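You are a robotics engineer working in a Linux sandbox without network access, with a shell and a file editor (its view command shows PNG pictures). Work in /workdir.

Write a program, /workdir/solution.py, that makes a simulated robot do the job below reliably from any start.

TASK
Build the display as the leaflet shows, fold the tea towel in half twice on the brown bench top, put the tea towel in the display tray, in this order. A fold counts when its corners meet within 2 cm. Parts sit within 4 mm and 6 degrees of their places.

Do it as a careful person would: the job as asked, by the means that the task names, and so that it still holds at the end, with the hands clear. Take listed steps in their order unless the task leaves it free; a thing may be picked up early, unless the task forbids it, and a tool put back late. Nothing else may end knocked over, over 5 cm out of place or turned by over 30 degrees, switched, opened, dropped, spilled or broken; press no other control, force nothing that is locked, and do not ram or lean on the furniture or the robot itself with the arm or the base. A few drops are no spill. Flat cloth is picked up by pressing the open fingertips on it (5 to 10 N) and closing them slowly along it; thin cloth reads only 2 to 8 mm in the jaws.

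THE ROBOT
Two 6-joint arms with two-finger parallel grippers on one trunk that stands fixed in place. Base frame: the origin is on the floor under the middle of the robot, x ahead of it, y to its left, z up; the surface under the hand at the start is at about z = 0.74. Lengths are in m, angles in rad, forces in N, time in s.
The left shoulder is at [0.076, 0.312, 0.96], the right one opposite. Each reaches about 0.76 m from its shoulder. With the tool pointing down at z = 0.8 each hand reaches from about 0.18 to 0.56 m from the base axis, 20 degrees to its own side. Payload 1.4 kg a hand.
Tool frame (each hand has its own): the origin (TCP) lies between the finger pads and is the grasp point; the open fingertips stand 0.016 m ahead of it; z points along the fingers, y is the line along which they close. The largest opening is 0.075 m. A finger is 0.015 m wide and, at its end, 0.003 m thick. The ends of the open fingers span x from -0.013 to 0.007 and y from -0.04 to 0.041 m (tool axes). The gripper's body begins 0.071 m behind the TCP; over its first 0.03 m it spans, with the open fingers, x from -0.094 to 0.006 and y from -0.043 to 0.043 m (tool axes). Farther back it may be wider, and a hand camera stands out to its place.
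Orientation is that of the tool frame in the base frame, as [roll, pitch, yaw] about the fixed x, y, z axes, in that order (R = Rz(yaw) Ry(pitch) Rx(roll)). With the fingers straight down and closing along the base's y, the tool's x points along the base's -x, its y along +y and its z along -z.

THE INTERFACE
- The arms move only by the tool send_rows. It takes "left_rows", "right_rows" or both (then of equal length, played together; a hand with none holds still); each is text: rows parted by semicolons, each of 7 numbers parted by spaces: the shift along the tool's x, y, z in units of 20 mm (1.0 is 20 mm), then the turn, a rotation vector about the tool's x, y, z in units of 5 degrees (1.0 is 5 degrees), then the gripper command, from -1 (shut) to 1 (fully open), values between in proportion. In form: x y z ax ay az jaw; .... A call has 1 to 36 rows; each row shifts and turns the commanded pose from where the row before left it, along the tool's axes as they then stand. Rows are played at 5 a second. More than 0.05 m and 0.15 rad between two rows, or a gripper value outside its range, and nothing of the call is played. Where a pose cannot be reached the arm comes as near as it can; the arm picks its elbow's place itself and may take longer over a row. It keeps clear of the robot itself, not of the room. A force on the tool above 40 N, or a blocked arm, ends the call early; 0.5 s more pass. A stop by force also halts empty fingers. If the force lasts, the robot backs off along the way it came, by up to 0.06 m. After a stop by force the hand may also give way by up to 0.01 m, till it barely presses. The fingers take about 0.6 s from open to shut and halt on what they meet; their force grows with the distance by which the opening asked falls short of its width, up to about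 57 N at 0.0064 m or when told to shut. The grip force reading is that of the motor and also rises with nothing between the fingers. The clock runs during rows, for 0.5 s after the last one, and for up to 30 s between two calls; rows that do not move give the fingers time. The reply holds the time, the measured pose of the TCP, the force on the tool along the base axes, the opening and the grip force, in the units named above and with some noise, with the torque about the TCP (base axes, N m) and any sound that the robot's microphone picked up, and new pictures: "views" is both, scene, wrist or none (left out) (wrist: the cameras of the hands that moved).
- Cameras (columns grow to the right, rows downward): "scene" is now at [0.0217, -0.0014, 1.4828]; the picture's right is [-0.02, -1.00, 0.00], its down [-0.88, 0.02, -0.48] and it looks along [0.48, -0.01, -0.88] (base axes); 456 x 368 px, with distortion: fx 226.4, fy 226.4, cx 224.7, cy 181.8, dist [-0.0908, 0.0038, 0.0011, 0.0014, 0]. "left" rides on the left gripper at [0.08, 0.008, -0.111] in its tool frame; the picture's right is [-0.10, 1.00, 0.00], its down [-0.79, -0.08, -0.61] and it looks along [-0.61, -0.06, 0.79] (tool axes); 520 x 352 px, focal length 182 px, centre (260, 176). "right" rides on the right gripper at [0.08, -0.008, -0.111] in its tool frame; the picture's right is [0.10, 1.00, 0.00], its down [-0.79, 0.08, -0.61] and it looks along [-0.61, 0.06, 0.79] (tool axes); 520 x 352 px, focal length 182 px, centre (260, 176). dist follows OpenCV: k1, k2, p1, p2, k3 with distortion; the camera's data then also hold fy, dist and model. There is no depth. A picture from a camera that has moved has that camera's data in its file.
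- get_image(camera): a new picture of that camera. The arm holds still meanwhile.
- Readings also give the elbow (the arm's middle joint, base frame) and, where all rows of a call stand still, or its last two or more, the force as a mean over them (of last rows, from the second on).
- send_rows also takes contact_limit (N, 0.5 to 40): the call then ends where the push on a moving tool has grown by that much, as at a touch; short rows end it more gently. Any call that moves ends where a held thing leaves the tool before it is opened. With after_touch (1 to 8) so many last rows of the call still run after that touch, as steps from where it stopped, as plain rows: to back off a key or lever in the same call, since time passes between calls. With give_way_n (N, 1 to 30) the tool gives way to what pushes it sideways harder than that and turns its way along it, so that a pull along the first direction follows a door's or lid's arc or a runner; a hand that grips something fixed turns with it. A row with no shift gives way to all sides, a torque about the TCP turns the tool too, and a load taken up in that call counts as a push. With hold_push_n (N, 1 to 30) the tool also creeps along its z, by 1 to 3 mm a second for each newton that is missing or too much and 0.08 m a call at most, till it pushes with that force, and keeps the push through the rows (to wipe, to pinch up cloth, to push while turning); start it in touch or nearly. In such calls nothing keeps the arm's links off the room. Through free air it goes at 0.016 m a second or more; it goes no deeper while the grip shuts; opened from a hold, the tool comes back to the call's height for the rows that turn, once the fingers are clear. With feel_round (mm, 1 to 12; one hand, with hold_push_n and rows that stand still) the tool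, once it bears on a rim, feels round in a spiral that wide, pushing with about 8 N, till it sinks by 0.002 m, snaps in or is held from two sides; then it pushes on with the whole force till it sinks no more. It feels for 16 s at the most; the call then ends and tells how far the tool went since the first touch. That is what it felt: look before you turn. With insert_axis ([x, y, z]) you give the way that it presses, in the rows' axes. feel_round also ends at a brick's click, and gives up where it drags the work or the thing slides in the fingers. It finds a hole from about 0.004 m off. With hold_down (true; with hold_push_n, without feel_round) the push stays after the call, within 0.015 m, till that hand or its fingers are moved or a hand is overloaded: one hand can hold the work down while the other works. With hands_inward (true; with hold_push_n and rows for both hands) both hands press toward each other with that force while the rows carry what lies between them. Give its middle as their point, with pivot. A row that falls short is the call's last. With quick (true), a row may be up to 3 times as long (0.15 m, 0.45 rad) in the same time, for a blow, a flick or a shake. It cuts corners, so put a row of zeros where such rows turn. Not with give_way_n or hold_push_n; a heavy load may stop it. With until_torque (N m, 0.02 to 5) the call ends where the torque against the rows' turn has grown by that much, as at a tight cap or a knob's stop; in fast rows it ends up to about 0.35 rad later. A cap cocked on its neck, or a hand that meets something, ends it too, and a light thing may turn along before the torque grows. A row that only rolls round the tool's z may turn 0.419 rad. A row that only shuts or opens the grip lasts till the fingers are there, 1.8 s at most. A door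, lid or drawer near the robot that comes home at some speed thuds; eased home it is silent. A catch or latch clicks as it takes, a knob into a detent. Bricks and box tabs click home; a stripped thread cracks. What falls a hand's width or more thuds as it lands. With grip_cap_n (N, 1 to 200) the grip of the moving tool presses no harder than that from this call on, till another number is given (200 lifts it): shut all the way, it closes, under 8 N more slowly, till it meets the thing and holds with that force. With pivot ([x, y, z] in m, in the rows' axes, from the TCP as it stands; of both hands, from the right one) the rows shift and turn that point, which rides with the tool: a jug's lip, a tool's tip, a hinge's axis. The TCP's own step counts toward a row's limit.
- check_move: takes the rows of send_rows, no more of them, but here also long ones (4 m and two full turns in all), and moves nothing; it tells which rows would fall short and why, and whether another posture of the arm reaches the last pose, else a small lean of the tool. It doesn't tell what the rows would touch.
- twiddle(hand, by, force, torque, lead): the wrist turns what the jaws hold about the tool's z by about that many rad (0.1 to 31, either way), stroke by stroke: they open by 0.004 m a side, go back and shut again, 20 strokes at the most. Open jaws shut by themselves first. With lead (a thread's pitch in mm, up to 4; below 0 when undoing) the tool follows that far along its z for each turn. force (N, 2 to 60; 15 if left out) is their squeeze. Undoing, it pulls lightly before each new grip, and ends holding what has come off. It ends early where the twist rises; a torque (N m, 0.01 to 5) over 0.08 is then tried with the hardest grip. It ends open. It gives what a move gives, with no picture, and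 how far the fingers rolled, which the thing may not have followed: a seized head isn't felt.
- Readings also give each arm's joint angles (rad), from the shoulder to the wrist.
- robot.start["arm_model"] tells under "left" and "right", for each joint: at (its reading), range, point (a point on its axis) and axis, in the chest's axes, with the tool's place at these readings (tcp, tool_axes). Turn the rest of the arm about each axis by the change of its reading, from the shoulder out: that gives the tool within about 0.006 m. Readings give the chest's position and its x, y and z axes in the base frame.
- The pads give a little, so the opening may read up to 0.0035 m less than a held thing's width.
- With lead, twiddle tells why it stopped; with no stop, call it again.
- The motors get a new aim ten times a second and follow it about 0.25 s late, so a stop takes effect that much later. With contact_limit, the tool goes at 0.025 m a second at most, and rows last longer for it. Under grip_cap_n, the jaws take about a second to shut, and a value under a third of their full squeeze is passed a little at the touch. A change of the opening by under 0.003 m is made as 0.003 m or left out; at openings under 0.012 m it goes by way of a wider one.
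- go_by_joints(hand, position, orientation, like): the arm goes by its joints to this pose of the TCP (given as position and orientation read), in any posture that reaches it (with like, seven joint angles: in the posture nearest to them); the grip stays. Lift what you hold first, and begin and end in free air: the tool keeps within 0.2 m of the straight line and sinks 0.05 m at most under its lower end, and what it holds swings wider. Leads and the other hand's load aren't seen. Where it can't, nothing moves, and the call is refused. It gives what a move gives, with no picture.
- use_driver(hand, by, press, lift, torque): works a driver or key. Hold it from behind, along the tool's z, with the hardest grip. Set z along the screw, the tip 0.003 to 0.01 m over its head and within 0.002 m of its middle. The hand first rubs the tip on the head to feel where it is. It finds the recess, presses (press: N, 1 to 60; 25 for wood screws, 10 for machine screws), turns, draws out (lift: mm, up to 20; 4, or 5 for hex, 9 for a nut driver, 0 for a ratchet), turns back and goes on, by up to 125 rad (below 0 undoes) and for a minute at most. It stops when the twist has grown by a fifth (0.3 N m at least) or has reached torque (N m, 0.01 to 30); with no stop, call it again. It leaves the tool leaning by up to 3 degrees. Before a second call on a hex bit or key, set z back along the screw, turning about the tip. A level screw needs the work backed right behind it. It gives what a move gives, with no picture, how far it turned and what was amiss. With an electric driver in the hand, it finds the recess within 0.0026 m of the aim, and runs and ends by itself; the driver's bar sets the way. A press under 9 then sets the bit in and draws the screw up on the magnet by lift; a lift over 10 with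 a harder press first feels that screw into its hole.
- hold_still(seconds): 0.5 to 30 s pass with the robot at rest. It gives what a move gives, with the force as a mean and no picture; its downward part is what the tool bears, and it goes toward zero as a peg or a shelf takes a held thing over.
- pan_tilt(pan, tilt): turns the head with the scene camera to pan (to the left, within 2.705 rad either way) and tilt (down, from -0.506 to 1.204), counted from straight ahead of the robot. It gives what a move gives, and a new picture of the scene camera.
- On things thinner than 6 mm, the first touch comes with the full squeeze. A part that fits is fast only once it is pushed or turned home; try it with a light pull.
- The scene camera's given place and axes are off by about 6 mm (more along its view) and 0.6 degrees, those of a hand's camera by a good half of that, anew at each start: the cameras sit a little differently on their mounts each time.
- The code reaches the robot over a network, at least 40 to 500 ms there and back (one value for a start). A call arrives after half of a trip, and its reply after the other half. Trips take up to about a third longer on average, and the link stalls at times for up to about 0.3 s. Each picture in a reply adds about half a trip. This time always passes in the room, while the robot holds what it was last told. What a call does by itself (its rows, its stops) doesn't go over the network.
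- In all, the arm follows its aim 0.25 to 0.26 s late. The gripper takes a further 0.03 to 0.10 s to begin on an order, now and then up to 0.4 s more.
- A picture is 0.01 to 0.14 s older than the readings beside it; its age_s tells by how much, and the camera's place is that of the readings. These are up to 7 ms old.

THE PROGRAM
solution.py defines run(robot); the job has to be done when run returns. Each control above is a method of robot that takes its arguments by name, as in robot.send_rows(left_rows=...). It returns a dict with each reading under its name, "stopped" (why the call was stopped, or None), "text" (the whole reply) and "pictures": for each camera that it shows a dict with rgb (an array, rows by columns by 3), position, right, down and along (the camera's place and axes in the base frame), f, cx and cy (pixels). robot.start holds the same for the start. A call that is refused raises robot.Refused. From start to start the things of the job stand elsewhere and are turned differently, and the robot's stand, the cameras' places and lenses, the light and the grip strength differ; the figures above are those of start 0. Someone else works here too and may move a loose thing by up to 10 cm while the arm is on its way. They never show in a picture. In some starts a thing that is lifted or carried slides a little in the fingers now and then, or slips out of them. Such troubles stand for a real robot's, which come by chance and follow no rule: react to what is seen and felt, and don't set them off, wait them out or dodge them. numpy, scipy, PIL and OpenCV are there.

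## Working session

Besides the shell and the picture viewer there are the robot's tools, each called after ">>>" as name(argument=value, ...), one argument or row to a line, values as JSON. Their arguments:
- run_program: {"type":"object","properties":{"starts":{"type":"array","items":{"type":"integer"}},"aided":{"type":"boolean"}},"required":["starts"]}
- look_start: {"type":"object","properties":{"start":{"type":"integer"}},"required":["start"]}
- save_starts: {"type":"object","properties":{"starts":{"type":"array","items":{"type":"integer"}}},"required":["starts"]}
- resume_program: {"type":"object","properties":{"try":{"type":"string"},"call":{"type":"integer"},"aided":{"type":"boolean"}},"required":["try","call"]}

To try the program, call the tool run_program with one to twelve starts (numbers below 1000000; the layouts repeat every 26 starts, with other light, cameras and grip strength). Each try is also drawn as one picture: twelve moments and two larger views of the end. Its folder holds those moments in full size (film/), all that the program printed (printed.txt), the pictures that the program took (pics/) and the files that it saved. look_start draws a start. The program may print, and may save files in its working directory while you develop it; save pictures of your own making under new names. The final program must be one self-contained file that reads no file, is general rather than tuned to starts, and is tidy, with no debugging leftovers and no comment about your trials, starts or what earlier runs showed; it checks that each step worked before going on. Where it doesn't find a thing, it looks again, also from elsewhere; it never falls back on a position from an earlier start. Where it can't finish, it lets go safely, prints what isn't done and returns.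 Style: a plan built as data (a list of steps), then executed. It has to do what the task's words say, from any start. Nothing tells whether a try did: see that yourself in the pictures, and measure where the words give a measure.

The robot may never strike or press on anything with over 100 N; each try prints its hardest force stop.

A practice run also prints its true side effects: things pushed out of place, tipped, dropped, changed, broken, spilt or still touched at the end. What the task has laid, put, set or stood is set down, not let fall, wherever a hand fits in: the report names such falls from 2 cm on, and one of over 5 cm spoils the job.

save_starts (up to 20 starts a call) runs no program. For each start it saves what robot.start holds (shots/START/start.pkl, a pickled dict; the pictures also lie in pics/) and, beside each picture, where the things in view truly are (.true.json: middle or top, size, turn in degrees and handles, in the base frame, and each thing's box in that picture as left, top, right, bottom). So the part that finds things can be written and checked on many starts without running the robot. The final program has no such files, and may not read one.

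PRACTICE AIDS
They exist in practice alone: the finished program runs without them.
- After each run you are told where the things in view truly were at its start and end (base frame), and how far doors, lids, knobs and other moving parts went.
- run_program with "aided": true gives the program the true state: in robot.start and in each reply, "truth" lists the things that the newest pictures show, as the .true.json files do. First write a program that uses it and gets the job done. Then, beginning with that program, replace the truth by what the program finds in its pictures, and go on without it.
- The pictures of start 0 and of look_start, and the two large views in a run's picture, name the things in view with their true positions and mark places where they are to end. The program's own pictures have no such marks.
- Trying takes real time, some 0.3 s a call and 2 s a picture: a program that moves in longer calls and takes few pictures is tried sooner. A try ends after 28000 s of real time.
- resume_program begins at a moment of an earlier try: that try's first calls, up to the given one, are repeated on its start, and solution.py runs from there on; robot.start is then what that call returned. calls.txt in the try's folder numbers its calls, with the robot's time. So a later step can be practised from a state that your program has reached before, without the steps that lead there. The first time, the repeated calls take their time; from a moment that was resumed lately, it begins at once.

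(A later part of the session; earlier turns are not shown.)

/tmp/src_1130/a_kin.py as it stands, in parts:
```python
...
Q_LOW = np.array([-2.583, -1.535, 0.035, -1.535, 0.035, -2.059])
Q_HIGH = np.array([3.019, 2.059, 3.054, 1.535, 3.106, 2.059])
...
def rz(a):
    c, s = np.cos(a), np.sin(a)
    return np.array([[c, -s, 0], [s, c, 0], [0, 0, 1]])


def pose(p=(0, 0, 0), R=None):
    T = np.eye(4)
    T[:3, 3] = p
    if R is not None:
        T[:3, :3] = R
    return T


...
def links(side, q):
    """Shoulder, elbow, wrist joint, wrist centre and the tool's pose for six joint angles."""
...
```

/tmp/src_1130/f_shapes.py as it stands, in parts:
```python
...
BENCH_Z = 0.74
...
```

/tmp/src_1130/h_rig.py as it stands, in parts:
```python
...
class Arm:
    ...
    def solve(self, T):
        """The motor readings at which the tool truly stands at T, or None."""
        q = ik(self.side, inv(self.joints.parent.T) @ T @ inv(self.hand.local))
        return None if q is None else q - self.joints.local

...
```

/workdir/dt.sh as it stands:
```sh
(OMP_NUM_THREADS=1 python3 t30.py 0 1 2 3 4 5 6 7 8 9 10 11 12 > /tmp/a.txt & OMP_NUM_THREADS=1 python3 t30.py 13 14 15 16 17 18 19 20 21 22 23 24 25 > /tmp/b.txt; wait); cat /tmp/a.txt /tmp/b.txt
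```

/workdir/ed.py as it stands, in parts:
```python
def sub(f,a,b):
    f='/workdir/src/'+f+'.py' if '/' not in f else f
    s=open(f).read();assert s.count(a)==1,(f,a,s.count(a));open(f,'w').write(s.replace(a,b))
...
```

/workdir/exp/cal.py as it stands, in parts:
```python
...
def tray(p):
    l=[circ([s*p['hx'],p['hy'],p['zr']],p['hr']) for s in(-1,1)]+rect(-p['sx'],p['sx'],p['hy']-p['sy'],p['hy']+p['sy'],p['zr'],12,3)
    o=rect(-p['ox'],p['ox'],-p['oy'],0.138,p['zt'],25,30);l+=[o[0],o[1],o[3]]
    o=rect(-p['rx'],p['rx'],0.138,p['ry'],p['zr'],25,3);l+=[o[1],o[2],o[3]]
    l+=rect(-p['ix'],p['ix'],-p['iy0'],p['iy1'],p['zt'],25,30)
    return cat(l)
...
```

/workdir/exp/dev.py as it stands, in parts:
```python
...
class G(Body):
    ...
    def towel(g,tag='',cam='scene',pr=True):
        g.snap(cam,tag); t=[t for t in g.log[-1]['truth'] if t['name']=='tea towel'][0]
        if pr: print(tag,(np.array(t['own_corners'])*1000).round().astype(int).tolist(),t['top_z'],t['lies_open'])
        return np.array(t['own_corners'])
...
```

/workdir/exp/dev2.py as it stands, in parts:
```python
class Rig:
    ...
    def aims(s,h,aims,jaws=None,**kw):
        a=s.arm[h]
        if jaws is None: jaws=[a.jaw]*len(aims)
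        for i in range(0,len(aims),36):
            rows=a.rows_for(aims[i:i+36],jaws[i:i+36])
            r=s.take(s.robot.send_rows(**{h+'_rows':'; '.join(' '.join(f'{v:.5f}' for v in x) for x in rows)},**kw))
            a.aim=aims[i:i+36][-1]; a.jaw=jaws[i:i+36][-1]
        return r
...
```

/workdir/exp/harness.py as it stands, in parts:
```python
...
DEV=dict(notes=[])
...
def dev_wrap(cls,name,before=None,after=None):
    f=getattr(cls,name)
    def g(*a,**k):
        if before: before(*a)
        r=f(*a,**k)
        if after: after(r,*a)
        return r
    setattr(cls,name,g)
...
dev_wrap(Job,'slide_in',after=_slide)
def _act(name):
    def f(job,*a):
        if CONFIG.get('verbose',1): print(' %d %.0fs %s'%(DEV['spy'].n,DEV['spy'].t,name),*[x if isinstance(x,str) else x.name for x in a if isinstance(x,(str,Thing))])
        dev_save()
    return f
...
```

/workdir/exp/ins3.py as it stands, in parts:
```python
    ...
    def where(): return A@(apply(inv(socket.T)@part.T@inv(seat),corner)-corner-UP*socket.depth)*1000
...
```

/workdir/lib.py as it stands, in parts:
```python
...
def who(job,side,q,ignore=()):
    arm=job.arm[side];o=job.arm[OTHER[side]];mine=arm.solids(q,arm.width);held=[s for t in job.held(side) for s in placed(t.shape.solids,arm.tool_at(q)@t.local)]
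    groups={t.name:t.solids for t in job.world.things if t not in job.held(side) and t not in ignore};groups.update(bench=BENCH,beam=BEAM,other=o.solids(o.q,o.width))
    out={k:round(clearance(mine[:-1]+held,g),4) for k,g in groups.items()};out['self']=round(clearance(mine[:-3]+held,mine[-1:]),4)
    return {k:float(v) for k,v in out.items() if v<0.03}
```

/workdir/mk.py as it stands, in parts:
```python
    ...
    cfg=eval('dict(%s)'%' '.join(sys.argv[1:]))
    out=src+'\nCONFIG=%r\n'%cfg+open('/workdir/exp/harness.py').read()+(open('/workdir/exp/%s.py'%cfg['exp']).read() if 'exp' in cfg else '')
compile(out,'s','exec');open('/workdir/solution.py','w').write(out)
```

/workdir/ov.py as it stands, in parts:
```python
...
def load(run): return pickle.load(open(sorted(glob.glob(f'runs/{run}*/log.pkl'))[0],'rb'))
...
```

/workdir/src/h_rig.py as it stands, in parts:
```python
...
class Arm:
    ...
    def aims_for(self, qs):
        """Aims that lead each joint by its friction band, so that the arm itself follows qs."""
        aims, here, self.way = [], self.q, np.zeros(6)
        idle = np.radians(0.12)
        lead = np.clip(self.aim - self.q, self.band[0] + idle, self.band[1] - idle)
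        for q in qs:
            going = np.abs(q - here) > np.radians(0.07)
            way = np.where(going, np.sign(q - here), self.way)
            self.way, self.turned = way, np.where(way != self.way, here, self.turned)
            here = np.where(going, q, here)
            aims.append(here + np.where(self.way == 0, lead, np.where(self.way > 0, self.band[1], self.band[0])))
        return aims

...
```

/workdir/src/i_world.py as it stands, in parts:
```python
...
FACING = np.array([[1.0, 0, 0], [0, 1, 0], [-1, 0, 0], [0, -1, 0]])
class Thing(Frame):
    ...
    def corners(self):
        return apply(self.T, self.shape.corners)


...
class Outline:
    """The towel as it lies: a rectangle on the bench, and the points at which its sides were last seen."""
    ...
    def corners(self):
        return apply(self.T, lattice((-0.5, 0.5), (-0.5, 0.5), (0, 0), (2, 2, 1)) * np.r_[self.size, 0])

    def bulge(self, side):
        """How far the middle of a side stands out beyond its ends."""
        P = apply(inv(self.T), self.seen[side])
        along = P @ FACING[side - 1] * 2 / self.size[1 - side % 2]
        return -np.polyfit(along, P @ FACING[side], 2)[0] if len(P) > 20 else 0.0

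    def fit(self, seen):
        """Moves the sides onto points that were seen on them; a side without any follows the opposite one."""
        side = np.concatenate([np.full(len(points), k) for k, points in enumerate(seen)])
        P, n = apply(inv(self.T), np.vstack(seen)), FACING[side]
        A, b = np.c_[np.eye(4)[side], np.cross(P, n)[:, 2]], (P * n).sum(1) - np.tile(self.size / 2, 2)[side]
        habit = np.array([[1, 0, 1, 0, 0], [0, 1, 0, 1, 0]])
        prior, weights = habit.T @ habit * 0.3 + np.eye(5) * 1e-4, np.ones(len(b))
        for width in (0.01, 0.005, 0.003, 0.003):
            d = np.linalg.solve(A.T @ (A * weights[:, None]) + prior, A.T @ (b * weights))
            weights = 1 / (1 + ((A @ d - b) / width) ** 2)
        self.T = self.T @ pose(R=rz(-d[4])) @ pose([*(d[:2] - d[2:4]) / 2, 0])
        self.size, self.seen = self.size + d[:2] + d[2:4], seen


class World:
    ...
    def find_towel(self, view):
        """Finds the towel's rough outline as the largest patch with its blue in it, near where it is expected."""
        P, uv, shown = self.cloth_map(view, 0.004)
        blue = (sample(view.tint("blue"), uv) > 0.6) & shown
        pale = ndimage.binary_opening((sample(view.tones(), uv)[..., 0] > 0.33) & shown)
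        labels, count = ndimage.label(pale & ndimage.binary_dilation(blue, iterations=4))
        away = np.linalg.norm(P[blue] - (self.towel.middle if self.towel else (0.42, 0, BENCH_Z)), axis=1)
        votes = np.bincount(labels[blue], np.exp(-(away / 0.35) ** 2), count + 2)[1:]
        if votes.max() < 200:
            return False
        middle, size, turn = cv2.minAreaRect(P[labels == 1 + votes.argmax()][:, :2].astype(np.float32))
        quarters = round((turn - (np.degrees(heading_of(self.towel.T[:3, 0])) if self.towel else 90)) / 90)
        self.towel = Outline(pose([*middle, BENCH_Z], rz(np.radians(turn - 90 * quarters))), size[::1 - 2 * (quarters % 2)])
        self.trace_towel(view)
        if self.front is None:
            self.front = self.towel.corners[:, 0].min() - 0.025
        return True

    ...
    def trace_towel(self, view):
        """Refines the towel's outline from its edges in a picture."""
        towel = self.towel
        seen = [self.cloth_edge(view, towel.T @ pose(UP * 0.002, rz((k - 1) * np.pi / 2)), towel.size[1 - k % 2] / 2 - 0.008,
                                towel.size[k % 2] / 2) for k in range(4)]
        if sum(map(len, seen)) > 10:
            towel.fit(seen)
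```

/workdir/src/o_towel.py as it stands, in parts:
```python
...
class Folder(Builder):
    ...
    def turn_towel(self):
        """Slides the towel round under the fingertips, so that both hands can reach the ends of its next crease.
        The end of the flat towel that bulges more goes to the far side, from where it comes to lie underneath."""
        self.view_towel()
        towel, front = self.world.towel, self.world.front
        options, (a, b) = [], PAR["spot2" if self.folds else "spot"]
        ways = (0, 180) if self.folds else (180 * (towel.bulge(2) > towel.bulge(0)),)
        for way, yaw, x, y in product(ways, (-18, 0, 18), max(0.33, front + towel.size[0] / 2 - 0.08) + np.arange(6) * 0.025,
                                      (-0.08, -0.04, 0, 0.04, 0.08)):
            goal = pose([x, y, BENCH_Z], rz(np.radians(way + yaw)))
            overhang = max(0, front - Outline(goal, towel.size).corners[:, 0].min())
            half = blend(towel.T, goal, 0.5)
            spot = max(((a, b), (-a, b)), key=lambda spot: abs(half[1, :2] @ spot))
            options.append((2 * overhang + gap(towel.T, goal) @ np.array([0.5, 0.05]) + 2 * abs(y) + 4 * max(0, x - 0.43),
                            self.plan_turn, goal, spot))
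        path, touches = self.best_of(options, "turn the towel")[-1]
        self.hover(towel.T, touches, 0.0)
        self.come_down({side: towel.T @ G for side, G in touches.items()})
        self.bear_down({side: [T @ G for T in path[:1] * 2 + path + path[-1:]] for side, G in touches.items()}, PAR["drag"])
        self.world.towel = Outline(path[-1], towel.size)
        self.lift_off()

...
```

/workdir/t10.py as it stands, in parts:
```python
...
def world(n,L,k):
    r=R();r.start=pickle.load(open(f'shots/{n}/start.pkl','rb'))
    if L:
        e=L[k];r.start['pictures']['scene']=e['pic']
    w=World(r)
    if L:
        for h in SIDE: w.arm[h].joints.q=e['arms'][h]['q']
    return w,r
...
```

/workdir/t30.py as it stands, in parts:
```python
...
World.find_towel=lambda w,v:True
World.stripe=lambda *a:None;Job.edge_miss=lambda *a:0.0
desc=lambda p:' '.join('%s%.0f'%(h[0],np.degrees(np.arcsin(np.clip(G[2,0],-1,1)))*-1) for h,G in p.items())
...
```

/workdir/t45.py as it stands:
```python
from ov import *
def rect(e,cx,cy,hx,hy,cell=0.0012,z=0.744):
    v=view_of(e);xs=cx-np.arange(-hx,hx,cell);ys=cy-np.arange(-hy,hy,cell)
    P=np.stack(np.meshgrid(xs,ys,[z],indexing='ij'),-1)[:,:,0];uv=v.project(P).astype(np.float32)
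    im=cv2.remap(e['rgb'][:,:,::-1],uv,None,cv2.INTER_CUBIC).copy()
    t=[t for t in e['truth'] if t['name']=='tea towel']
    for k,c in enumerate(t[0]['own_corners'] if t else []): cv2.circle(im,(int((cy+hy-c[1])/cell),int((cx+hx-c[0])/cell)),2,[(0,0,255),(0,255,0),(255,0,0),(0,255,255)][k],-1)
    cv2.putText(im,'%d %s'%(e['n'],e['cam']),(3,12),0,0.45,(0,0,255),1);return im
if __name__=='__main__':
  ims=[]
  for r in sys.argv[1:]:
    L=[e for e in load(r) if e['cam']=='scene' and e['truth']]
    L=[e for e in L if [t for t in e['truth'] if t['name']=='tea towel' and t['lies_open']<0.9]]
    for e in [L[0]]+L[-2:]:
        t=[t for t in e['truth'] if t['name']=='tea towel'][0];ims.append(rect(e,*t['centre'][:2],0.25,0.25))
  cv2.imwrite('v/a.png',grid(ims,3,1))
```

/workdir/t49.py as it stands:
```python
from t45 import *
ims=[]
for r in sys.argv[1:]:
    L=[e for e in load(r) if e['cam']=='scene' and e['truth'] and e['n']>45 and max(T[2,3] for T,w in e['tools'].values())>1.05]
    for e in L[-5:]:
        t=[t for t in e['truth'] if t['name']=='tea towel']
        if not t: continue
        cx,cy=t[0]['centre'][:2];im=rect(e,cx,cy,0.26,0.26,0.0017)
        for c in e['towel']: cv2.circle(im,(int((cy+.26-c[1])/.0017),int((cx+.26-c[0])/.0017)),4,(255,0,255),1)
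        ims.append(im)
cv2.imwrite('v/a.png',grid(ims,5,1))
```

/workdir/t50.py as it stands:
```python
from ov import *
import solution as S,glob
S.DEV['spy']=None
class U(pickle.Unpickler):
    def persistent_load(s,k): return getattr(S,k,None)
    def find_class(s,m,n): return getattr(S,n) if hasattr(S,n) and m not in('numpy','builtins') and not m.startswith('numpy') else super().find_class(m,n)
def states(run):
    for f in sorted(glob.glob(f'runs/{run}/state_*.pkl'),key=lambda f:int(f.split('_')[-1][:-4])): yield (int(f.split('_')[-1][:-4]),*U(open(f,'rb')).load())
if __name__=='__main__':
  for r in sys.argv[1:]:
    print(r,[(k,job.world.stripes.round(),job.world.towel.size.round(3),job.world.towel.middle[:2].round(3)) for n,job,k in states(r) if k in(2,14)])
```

View /workdir/v/a.png

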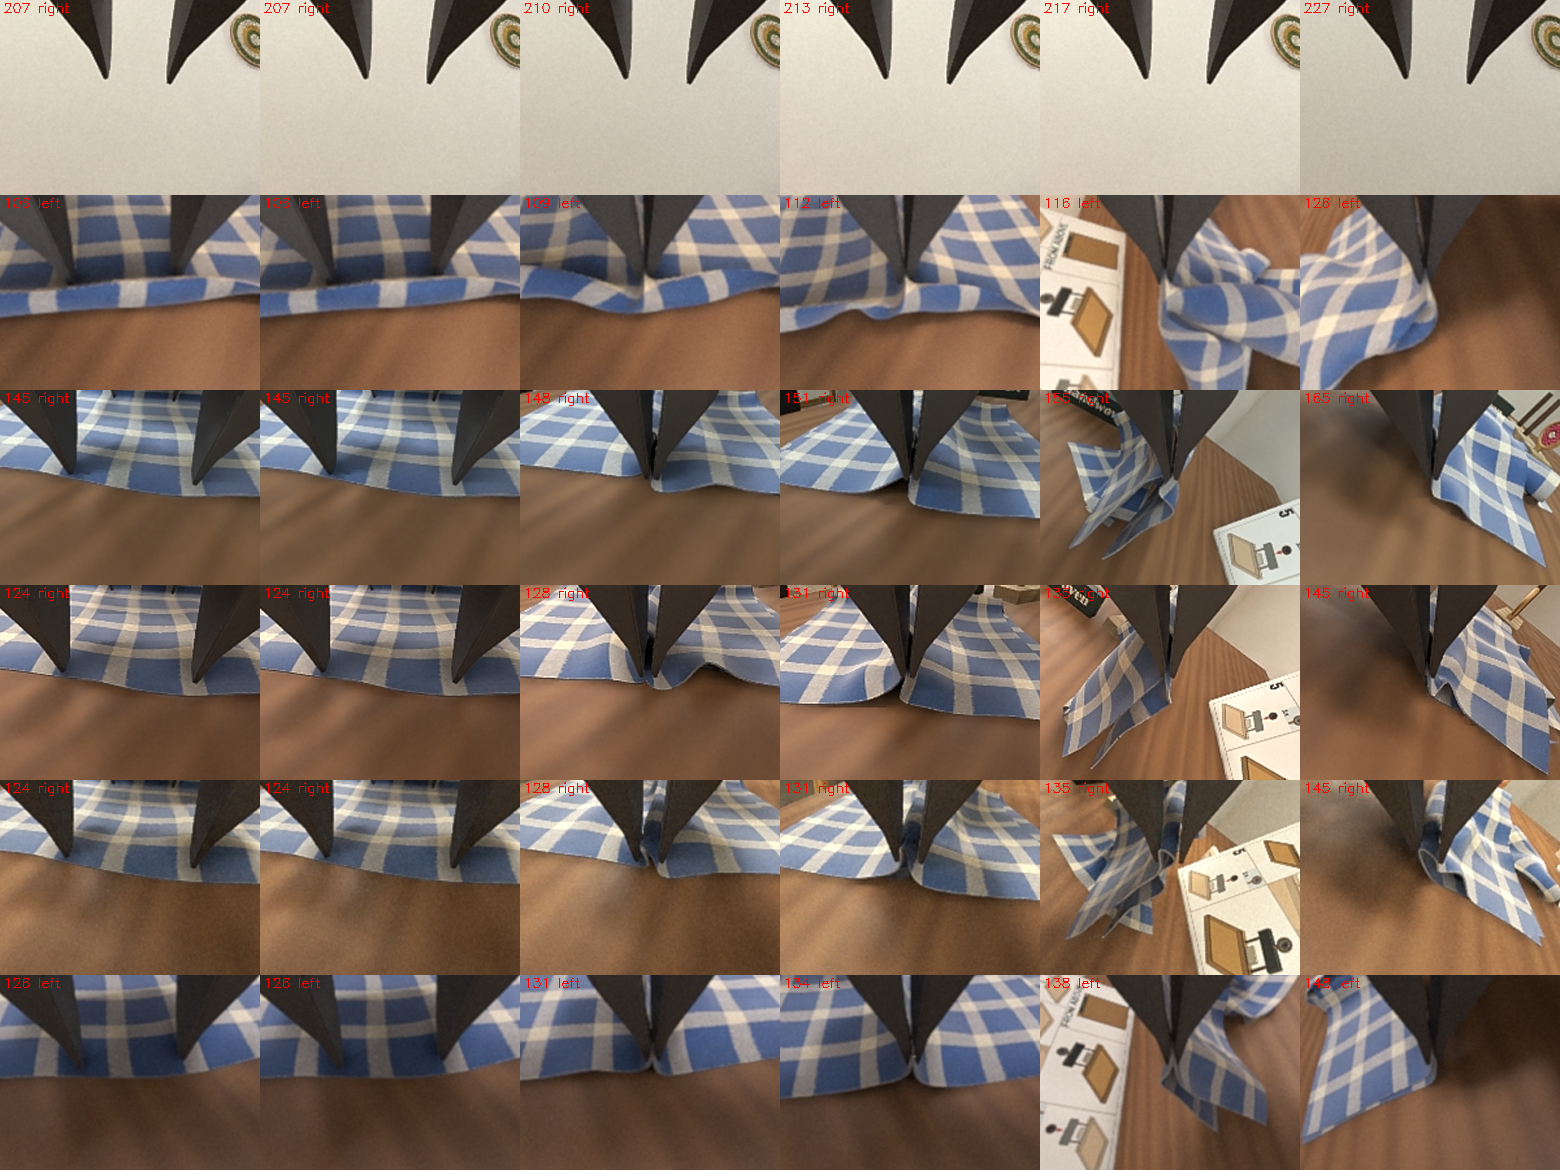

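```bash
cd /workdir && python3 t49.py 036_start0 036_start74 036_start98; python3 ov.py 036_start55 44-93 | cut -c1-150; grep -n "^6[0-4] " runs/036_start55/calls.txt | cut -c1-400
```

```text
44 s tray True q0.82 s1.53 n278|q0.81 s1.53 n278 u2 [1 5 0] yaw 0 tilt 0/0
46 r tray True q0.82 s1.65 n233|q0.89 s1.65 n232 u6 [0 5 0] yaw 0 tilt 0/0
48 r tray True q0.87 s1.71 n232|q0.87 s1.72 n232 u1 [0 5 0] yaw 0 tilt 0/0
59 r tray True q0.85 s1.75 n228|q0.85 s1.75 n228 u3 [0 5 0] yaw 0 tilt 0/0
60 s tray True q0.76 s1.51 n228|q0.76 s1.52 n227 u1 [1 5 0] yaw 0 tilt 0/0
62 r tray True q0.49 s1.40 n158|q0.67 s1.56 n147 u2 [-3  6  0] yaw -0 tilt 0/0
64 r tray True q0.63 s1.49 n135|q0.62 s1.48 n135 u7 [-3  5  0] yaw -0 tilt 0/0
75 r tray True q0.82 s1.55 n214|q0.80 s1.54 n213 u0 [-3  7  0] yaw 0 tilt 0/0
76 s tray True q0.73 s1.54 n167|q0.73 s1.53 n167 u4 [0 5 0] yaw 0 tilt 0/0
79 r tray True q0.85 s1.59 n216|q0.85 s1.59 n216 u1 [0 5 0] yaw 0 tilt 0/0
81 r tray True q0.82 s1.61 n172|q0.84 s1.61 n172 u6 [0 5 0] yaw 0 tilt 0/0
92 r tray True q0.84 s1.56 n222|q0.85 s1.56 n224 u1 [0 5 0] yaw 0 tilt 0/0
60:60 130.3 s get_image
61:61 134.4 s send_rows
62:62 134.7 s get_image
63:63 136.8 s send_rows
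64:64 137.0 s get_image
```

View /workdir/v/a.png

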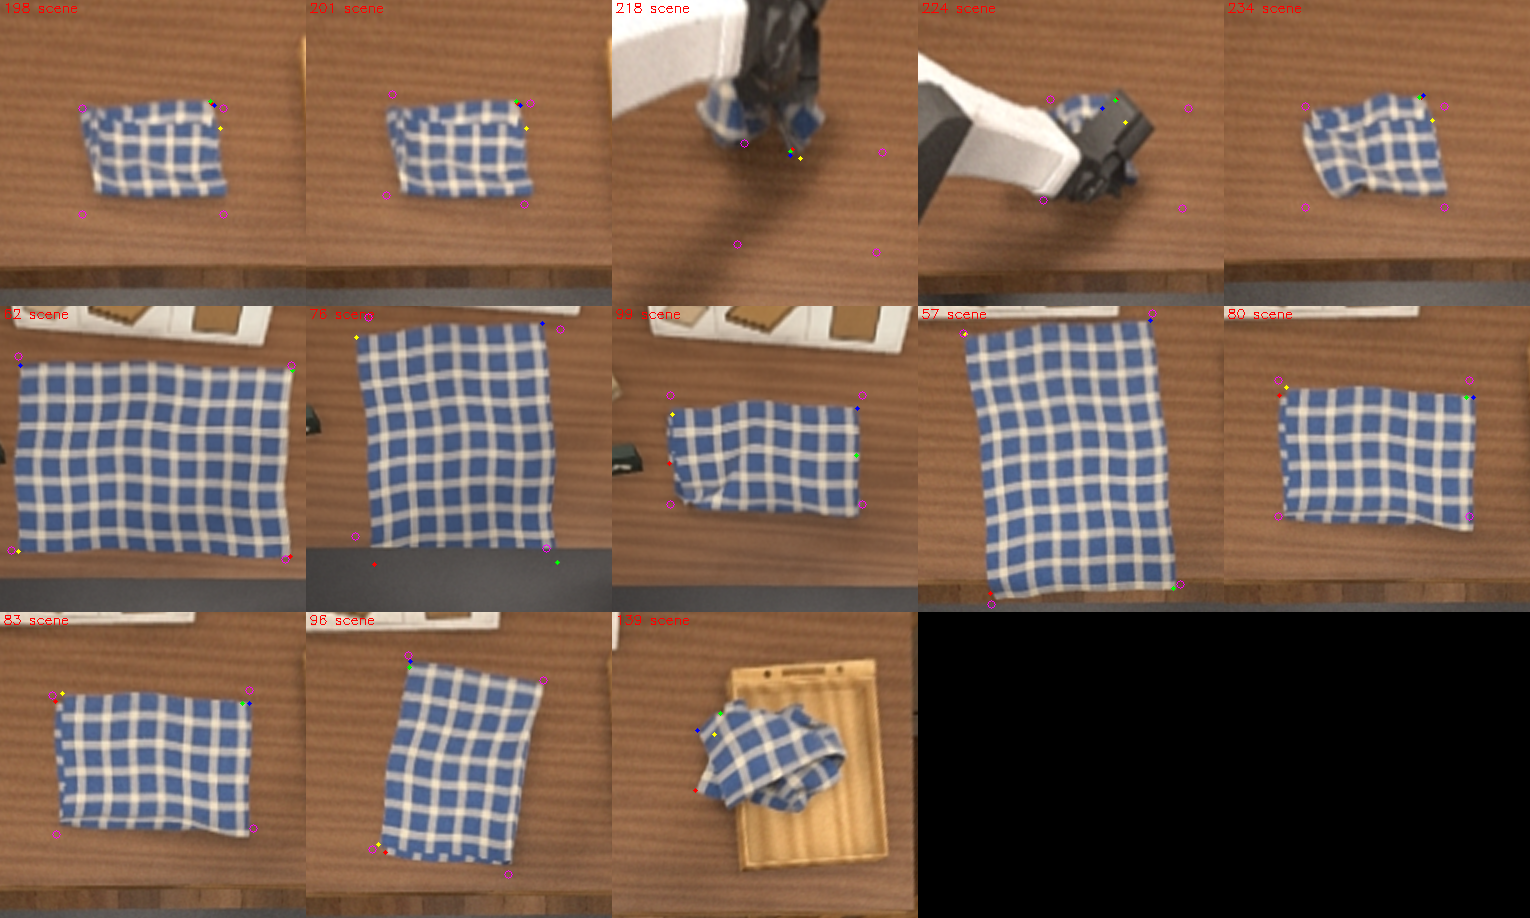

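```bash
cd /workdir && cat > t56.py <<'E'
from t50 import *
r='036_start55'
n,job,k=[s for s in states(r)][-1]
for e in load(r):
    if 59<=e['n']<=82 and e['cam']=='right':
        T,w=e['tools']['right'];a=job.arm['right'];q=a.solve(T);job.world.tray.local=e['things']['tray']
        print(e['n'],T[:3,3],T[:3,2],T[:3,0],np.degrees(q).round(),who(job,'right',q),e['things']['tray'][:2,3],[L[:3,3] if np.ndim(L)==2 else L for L in links('right',q)[:4]])
E
python3 t56.py; grep -n "^BEAM" -A5 src/f_shapes.py; RAW=1 python3 ov.py 036_start98 6 0.55 126-139; cp v/a.png v/b.png; ls runs/036_start55/film; 
```

```text
59 [ 0.293 -0.494  0.839] [-0.005 -0.028 -1.   ] [-0.06  -0.998  0.029] [ -34.    9.  128.   39.   92. -117.] {} [ 0.402 -0.459] [array([ 0.077, -0.311,  0.96 ]), array([ 0.113, -0.335,  1.22 ]), array([ 0.286, -0.451,  1.079]), array([ 0.29 , -0.454,  1.005])]
62 [ 0.263 -0.448  0.779] [-0.012 -0.035 -0.999] [-0.681 -0.732  0.034] [-27.  17. 138.  22.  93. -72.] {'tray': 0.0096, 'bench': 0.0258} [ 0.394 -0.45 ] [array([ 0.078, -0.309,  0.96 ]), array([ 0.144, -0.344,  1.213]), array([ 0.285, -0.417,  1.017]), array([ 0.289, -0.419,  0.943])]
64 [ 0.268 -0.451  0.763] [-0.006 -0.056 -0.998] [-0.676 -0.735  0.045] [-27.  20. 139.  17.  93. -71.] {'tray': 0.0028, 'bench': 0.0092} [ 0.394 -0.451] [array([ 0.078, -0.309,  0.96 ]), array([ 0.16 , -0.35 ,  1.208]), array([ 0.288, -0.416,  1.001]), array([ 0.293, -0.418,  0.927])]
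75 [ 0.278 -0.38   0.836] [-0.023  0.011 -1.   ] [-1.    -0.008  0.022] [-19.  10. 129.  40.  90. -17.] {} [ 0.375 -0.49 ] [array([ 0.079, -0.307,  0.96 ]), array([ 0.123, -0.322,  1.22 ]), array([ 0.318, -0.389,  1.076]), array([ 0.32 , -0.39 ,  1.002])]
79 [ 0.292 -0.384  0.84 ] [ 0.013 -0.002 -1.   ] [-0.996 -0.084 -0.012] [-18.  10. 127.  39.  90. -20.] {} [ 0.378 -0.492] [array([ 0.079, -0.306,  0.96 ]), array([ 0.123, -0.321,  1.22 ]), array([ 0.323, -0.386,  1.082]), array([ 0.327, -0.388,  1.008])]
81 [ 0.288 -0.384  0.802] [-0.008  0.002 -1.   ] [-0.997 -0.071  0.008] [-18.  16. 130.  31.  90. -20.] {'beam': 0.0298} [ 0.378 -0.492] [array([ 0.079, -0.306,  0.96 ]), array([ 0.149, -0.33 ,  1.214]), array([ 0.325, -0.388,  1.042]), array([ 0.327, -0.389,  0.968])]
88:BEAM = [(slabs((-0.12, 0.158, -0.42, 0.42, 0.815), (-0.12, 0.158, -0.42, 0.42, 0.892)), pose()),
89-        (rod((-0.03, 0, 0.89), (-0.03, 0, 1.45), 0.05), pose())]
00_0s.png
01_13s.png
02_32s.png
03_49s.png
04_70s.png
05_82s.png
06_105s.png
07_114s.png
08_130s.png
09_157s.png
10_168s.png
11_187s.png
```

View /workdir/v/b.png

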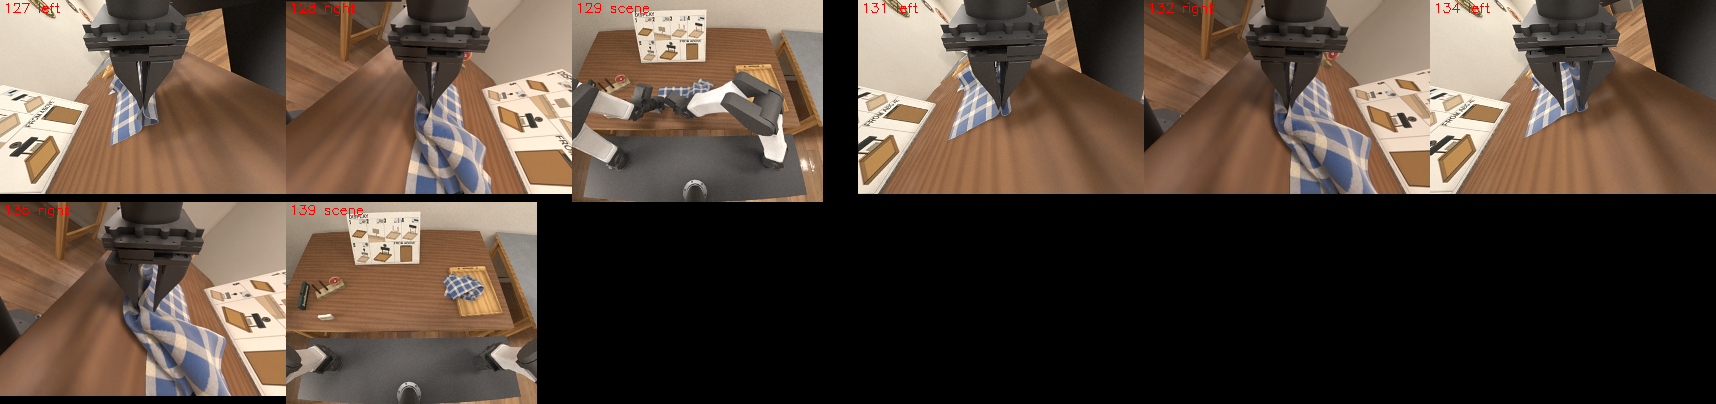

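```bash
cd /workdir && grep -n "Q_LOW\|Q_HIGH" src/a_kin.py | head -4; cat > /tmp/e.py <<'E'
from ed import *
f='o_towel'
sub(f,"towel.bulge(2) > towel.bulge(0)","towel.bulge(0) > towel.bulge(2)")
sub(f,"goes to the far side, from where","goes to the near side, from where")
sub('i_world','''        self.towel = Outline(pose([*middle, BENCH_Z], rz(np.radians(turn - 90 * quarters))), size[::1 - 2 * (quarters % 2)])
        self.trace_towel(view)
        if self.front is None:
            self.front = self.towel.corners[:, 0].min() - 0.025
''','''        before = self.towel
        self.towel = Outline(pose([*middle, BENCH_Z], rz(np.radians(turn - 90 * quarters))), size[::1 - 2 * (quarters % 2)])
        self.trace_towel(view)
        if before:
            self.towel.complete(before.size)
        else:
            self.front = self.towel.corners[:, 0].min() - 0.025
''')
sub('i_world','''    def fit(self, seen):''','''    def complete(self, size):
        """Places a side that is hidden or hangs over the bench's edge by the opposite side and the towel's known size."""
        for k, out in enumerate(FACING):
            if len(self.seen[k]) < 0.6 * len(self.seen[k - 2]) and self.T[0, :3] @ out < -0.7:
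                self.T = self.T @ pose(out * (size - self.size)[k % 2] / 2)
                self.size[k % 2] = size[k % 2]

    def fit(self, seen):''')
sub('h_rig',"            aims.append(here + np.where(self.way == 0, lead, np.where(self.way > 0, self.band[1], self.band[0])))",
"""            aim = here + np.where(self.way == 0, lead, np.where(self.way > 0, self.band[1], self.band[0]))
            aims.append(np.clip(aim, Q_LOW + 0.005, Q_HIGH - 0.005))""")
sub('exp/harness.py',"def _act(name):",'''def _learn(a):
    d=np.degrees(a.aim-a.q)
    if np.abs(d).max()>3.5: print(' [%d %s lead %s q %s %s]'%(DEV['spy'].n,a.side,d.round().astype(int),np.degrees(a.q).round().astype(int),re.sub(r'\\s+',' ',DEV['job'].rig.text)[:150] if not DEV.get('said') else ''),end='');DEV['said']=1
dev_wrap(Arm,'learn',before=_learn)
def _act(name):''')
E
python3 /tmp/e.py; python3 mk.py "exp='cloth1',verbose=0,acts='',par=[dict(stow='21'),dict(opening2=0.06,stow='12'),dict(stow='12'),dict(opening2=0.06,stow='21')]"
sed -i 's/^World.stripe=lambda/Outline.bulge=lambda s,k:-k;World.stripe=lambda/' t30.py; LAST=14 sh dt.sh | cut -c1-170
```

```text
13:Q_LOW = np.array([-2.583, -1.535, 0.035, -1.535, 0.035, -2.059])
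14:Q_HIGH = np.array([3.019, 2.059, 3.054, 1.535, 3.106, 2.059])
0 | d | l0 r0[0.43 0.  ] 180 oh10/5 j4 | [0.34 0.  ] -0 l0 r9 L0.6 | l17 r0[0.43 0.  ] 0 oh1/-2 j1 | [0.34 0.1 ] -0 l9 r26 L0.6 8s
1 | d | l43 r33[0.5 0. ] -180 oh12/8 j5 | [0.38 0.  ] -0 l17 r9 L0.6 | l26 r17[0.48 0.  ] 18 oh6/6 j1 | [0.38 0.1 ] -0 l9 r26 L0.6 3s
2 | d | l26 r17[0.43 0.  ] 180 oh10/5 j11 | [0.34 0.  ] -0 l9 r0 L0.6 | l26 r0[0.43 0.  ] 0 oh1/-2 j7 | [0.34 0.06] -14 l26 r9 L0.6 6s
3 | d | l0 r11[0.33 0.01] 162 oh15/11 j11 | [0.3  0.04] -0 l0 r9 L0.3 | l9 r0[0.39 0.  ] 18 oh-2/-3 j5 | [0.33 0.1 ] -0 l9 r26 L0.6 19s
4 | d | l33 r17[0.44 0.  ] 180 oh10/6 j13 | [0.35 0.  ] -0 l0 r9 L0.6 | l17 r0[0.41 0.  ] 0 oh2/1 j2 | [0.35 0.1 ] -0 l9 r26 L0.6 9s
5 | d | l26 r9[0.43 0.  ] 180 oh10/5 j14 | [0.34 0.  ] -0 l9 r0 L0.6 | l26 r0[0.43 0.  ] 0 oh1/-2 j1 | [0.34 0.1 ] -14 l26 r9 L0.6 6s
6 | d | l26 r0[0.35 0.07] 162 oh15/13 j20 | [0.33 0.  ] -0 l9 r0 L0.6 | l17 r0[0.43 0.  ] 18 oh-1/-3 j4 | [0.33 0.06] -0 l9 r26 L0.6 59s
7 | d | l17 r0[ 0.42 -0.  ] 180 oh13/7 j8 | [0.34 0.  ] -0 l0 r9 L0.6 | l26 r0[0.43 0.  ] 0 oh1/-2 j1 | [0.34 0.1 ] -0 l9 r26 L0.6 7s
8 | d | l0 r0[ 0.39 -0.01] 180 oh14/7 j10 | [0.33 0.  ] -0 l9 r0 L0.6 | l9 r0[0.43 0.  ] 18 oh-0/-1 j1 | [0.33 0.1 ] -0 l9 r26 L0.6 6s
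9 | d | l0 r23[ 0.42 -0.  ] 162 oh3/1 j5 | [0.33 0.  ] -0 l0 r9 L0.6 | l17 r0[0.43 0.  ] 18 oh-8/-9 j1 | [0.33 0.1 ] -0 l9 r26 L0.6 6s
10 | d | l0 r17[ 0.42 -0.01] -180 oh7/2 j6 | [0.33 0.  ] -0 l9 r9 L0.6 | l0 r9[0.43 0.  ] 18 oh-3/-3 j1 | [0.33 0.1 ] -0 l9 r26 L0.6 6s
11 | d | l26 r11[0.44 0.  ] -180 oh5/1 j1 | [0.33 0.  ] -0 l9 r9 L0.6 | l0 r9[0.43 0.  ] 18 oh-2/-3 j1 | [0.33 0.1 ] -0 l9 r26 L0.6 6s
12 | d | l0 r0[0.43 0.  ] 180 oh7/1 j13 | [0.33 0.  ] -0 l9 r9 L0.6 | l9 r0[0.43 0.  ] 18 oh-3/-4 j1 | [0.33 0.06] -0 l9 r26 L0.6 5s
13 | d | l0 r0[0.43 0.  ] 180 oh7/1 j1 | [0.33 0.  ] -0 l9 r9 L0.6 | l9 r0[0.43 0.  ] 18 oh-3/-4 j1 | [0.33 0.1 ] -0 l9 r26 L0.6 6s
14 | d | l26 r17[0.43 0.  ] 180 oh10/5 j11 | [0.34 0.  ] -0 l0 r9 L0.6 | l26 r0[0.43 0.  ] 0 oh1/-2 j1 | [0.34 0.1 ] -14 l26 r9 L0.6 6s
15 | d | l0 r0[0.43 0.  ] 180 oh9/1 j8 | [0.33 0.  ] -0 l9 r0 L0.6 | l0 r9[0.43 0.  ] 18 oh-3/-4 j1 | [0.33 0.1 ] -0 l9 r26 L0.6 6s
16 | d | l0 r0[0.42 0.  ] 180 oh7/1 j2 | [0.33 0.  ] -0 l0 r9 L0.6 | l9 r0[0.43 0.  ] 18 oh-5/-5 j1 | [0.33 0.1 ] -0 l9 r26 L0.6 5s
17 | d | l17 r9[0.43 0.  ] 180 oh10/5 j2 | [0.34 0.  ] -0 l9 r0 L0.6 | l26 r0[0.43 0.  ] 0 oh1/-2 j1 | [0.34 0.1 ] -0 l9 r26 L0.6 8s
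18 | d | l26 r17[ 0.43 -0.02] 180 oh10/6 j13 | [0.34 0.  ] -14 l17 r-11 L0.6 | l17 r0[0.43 0.  ] -0 oh3/-2 j7 | [0.34 0.02] -0 l9 r26 L0.6 8s
19 | d | l26 r17[0.45 0.  ] -180 oh11/8 j6 | [0.33 0.  ] -0 l9 r9 L0.6 | l26 r0[0.45 0.  ] 0 oh5/1 j0 | [0.33 0.1 ] -0 l0 r33 L0.6 2s
20 | d | l17 r17[0.42 0.  ] 180 oh18/8 j13 | [0.33 0.  ] -0 l9 r0 L0.6 | l26 r0[0.43 0.  ] 0 oh3/1 j1 | [0.33 0.1 ] -0 l9 r26 L0.6 4s
21 | d | l0 r11[0.4 0. ] 180 oh5/-1 j9 | [0.33 0.  ] -0 l0 r9 L0.6 | l17 r0[0.43 0.  ] 18 oh-7/-8 j5 | [0.33 0.06] -0 l9 r26 L0.6 6s
22 | d | l11 r0[0.36 0.  ] 180 oh17/8 j13 | [0.3 0. ] -0 l9 r0 L0.3 | l0 r0[0.4 0. ] 18 oh-0/-1 j3 | [0.33 0.1 ] -0 l9 r26 L0.6 8s
23 | d | l26 r0[0.43 0.  ] 180 oh14/6 j9 | [0.34 0.  ] -14 l17 r-11 L0.6 | l17 r0[0.43 0.  ] -0 oh1/-2 j2 | [0.34 0.1 ] -0 l9 r26 L0.6 4s
24 | d | l17 r9[0.42 0.  ] 180 oh8/3 j1 | [0.33 0.  ] -0 l9 r9 L0.6 | l17 r0[0.43 0.  ] 18 oh-2/-3 j1 | [0.33 0.1 ] -0 l9 r26 L0.6 3s
25 | d | l33 r17[0.46 0.  ] 180 oh12/8 j3 | [0.34 0.  ] -0 l9 r0 L0.6 | l17 r0[0.43 0.  ] 18 oh6/6 j1 | [0.34 0.1 ] -0 l9 r26 L0.6 1s
```

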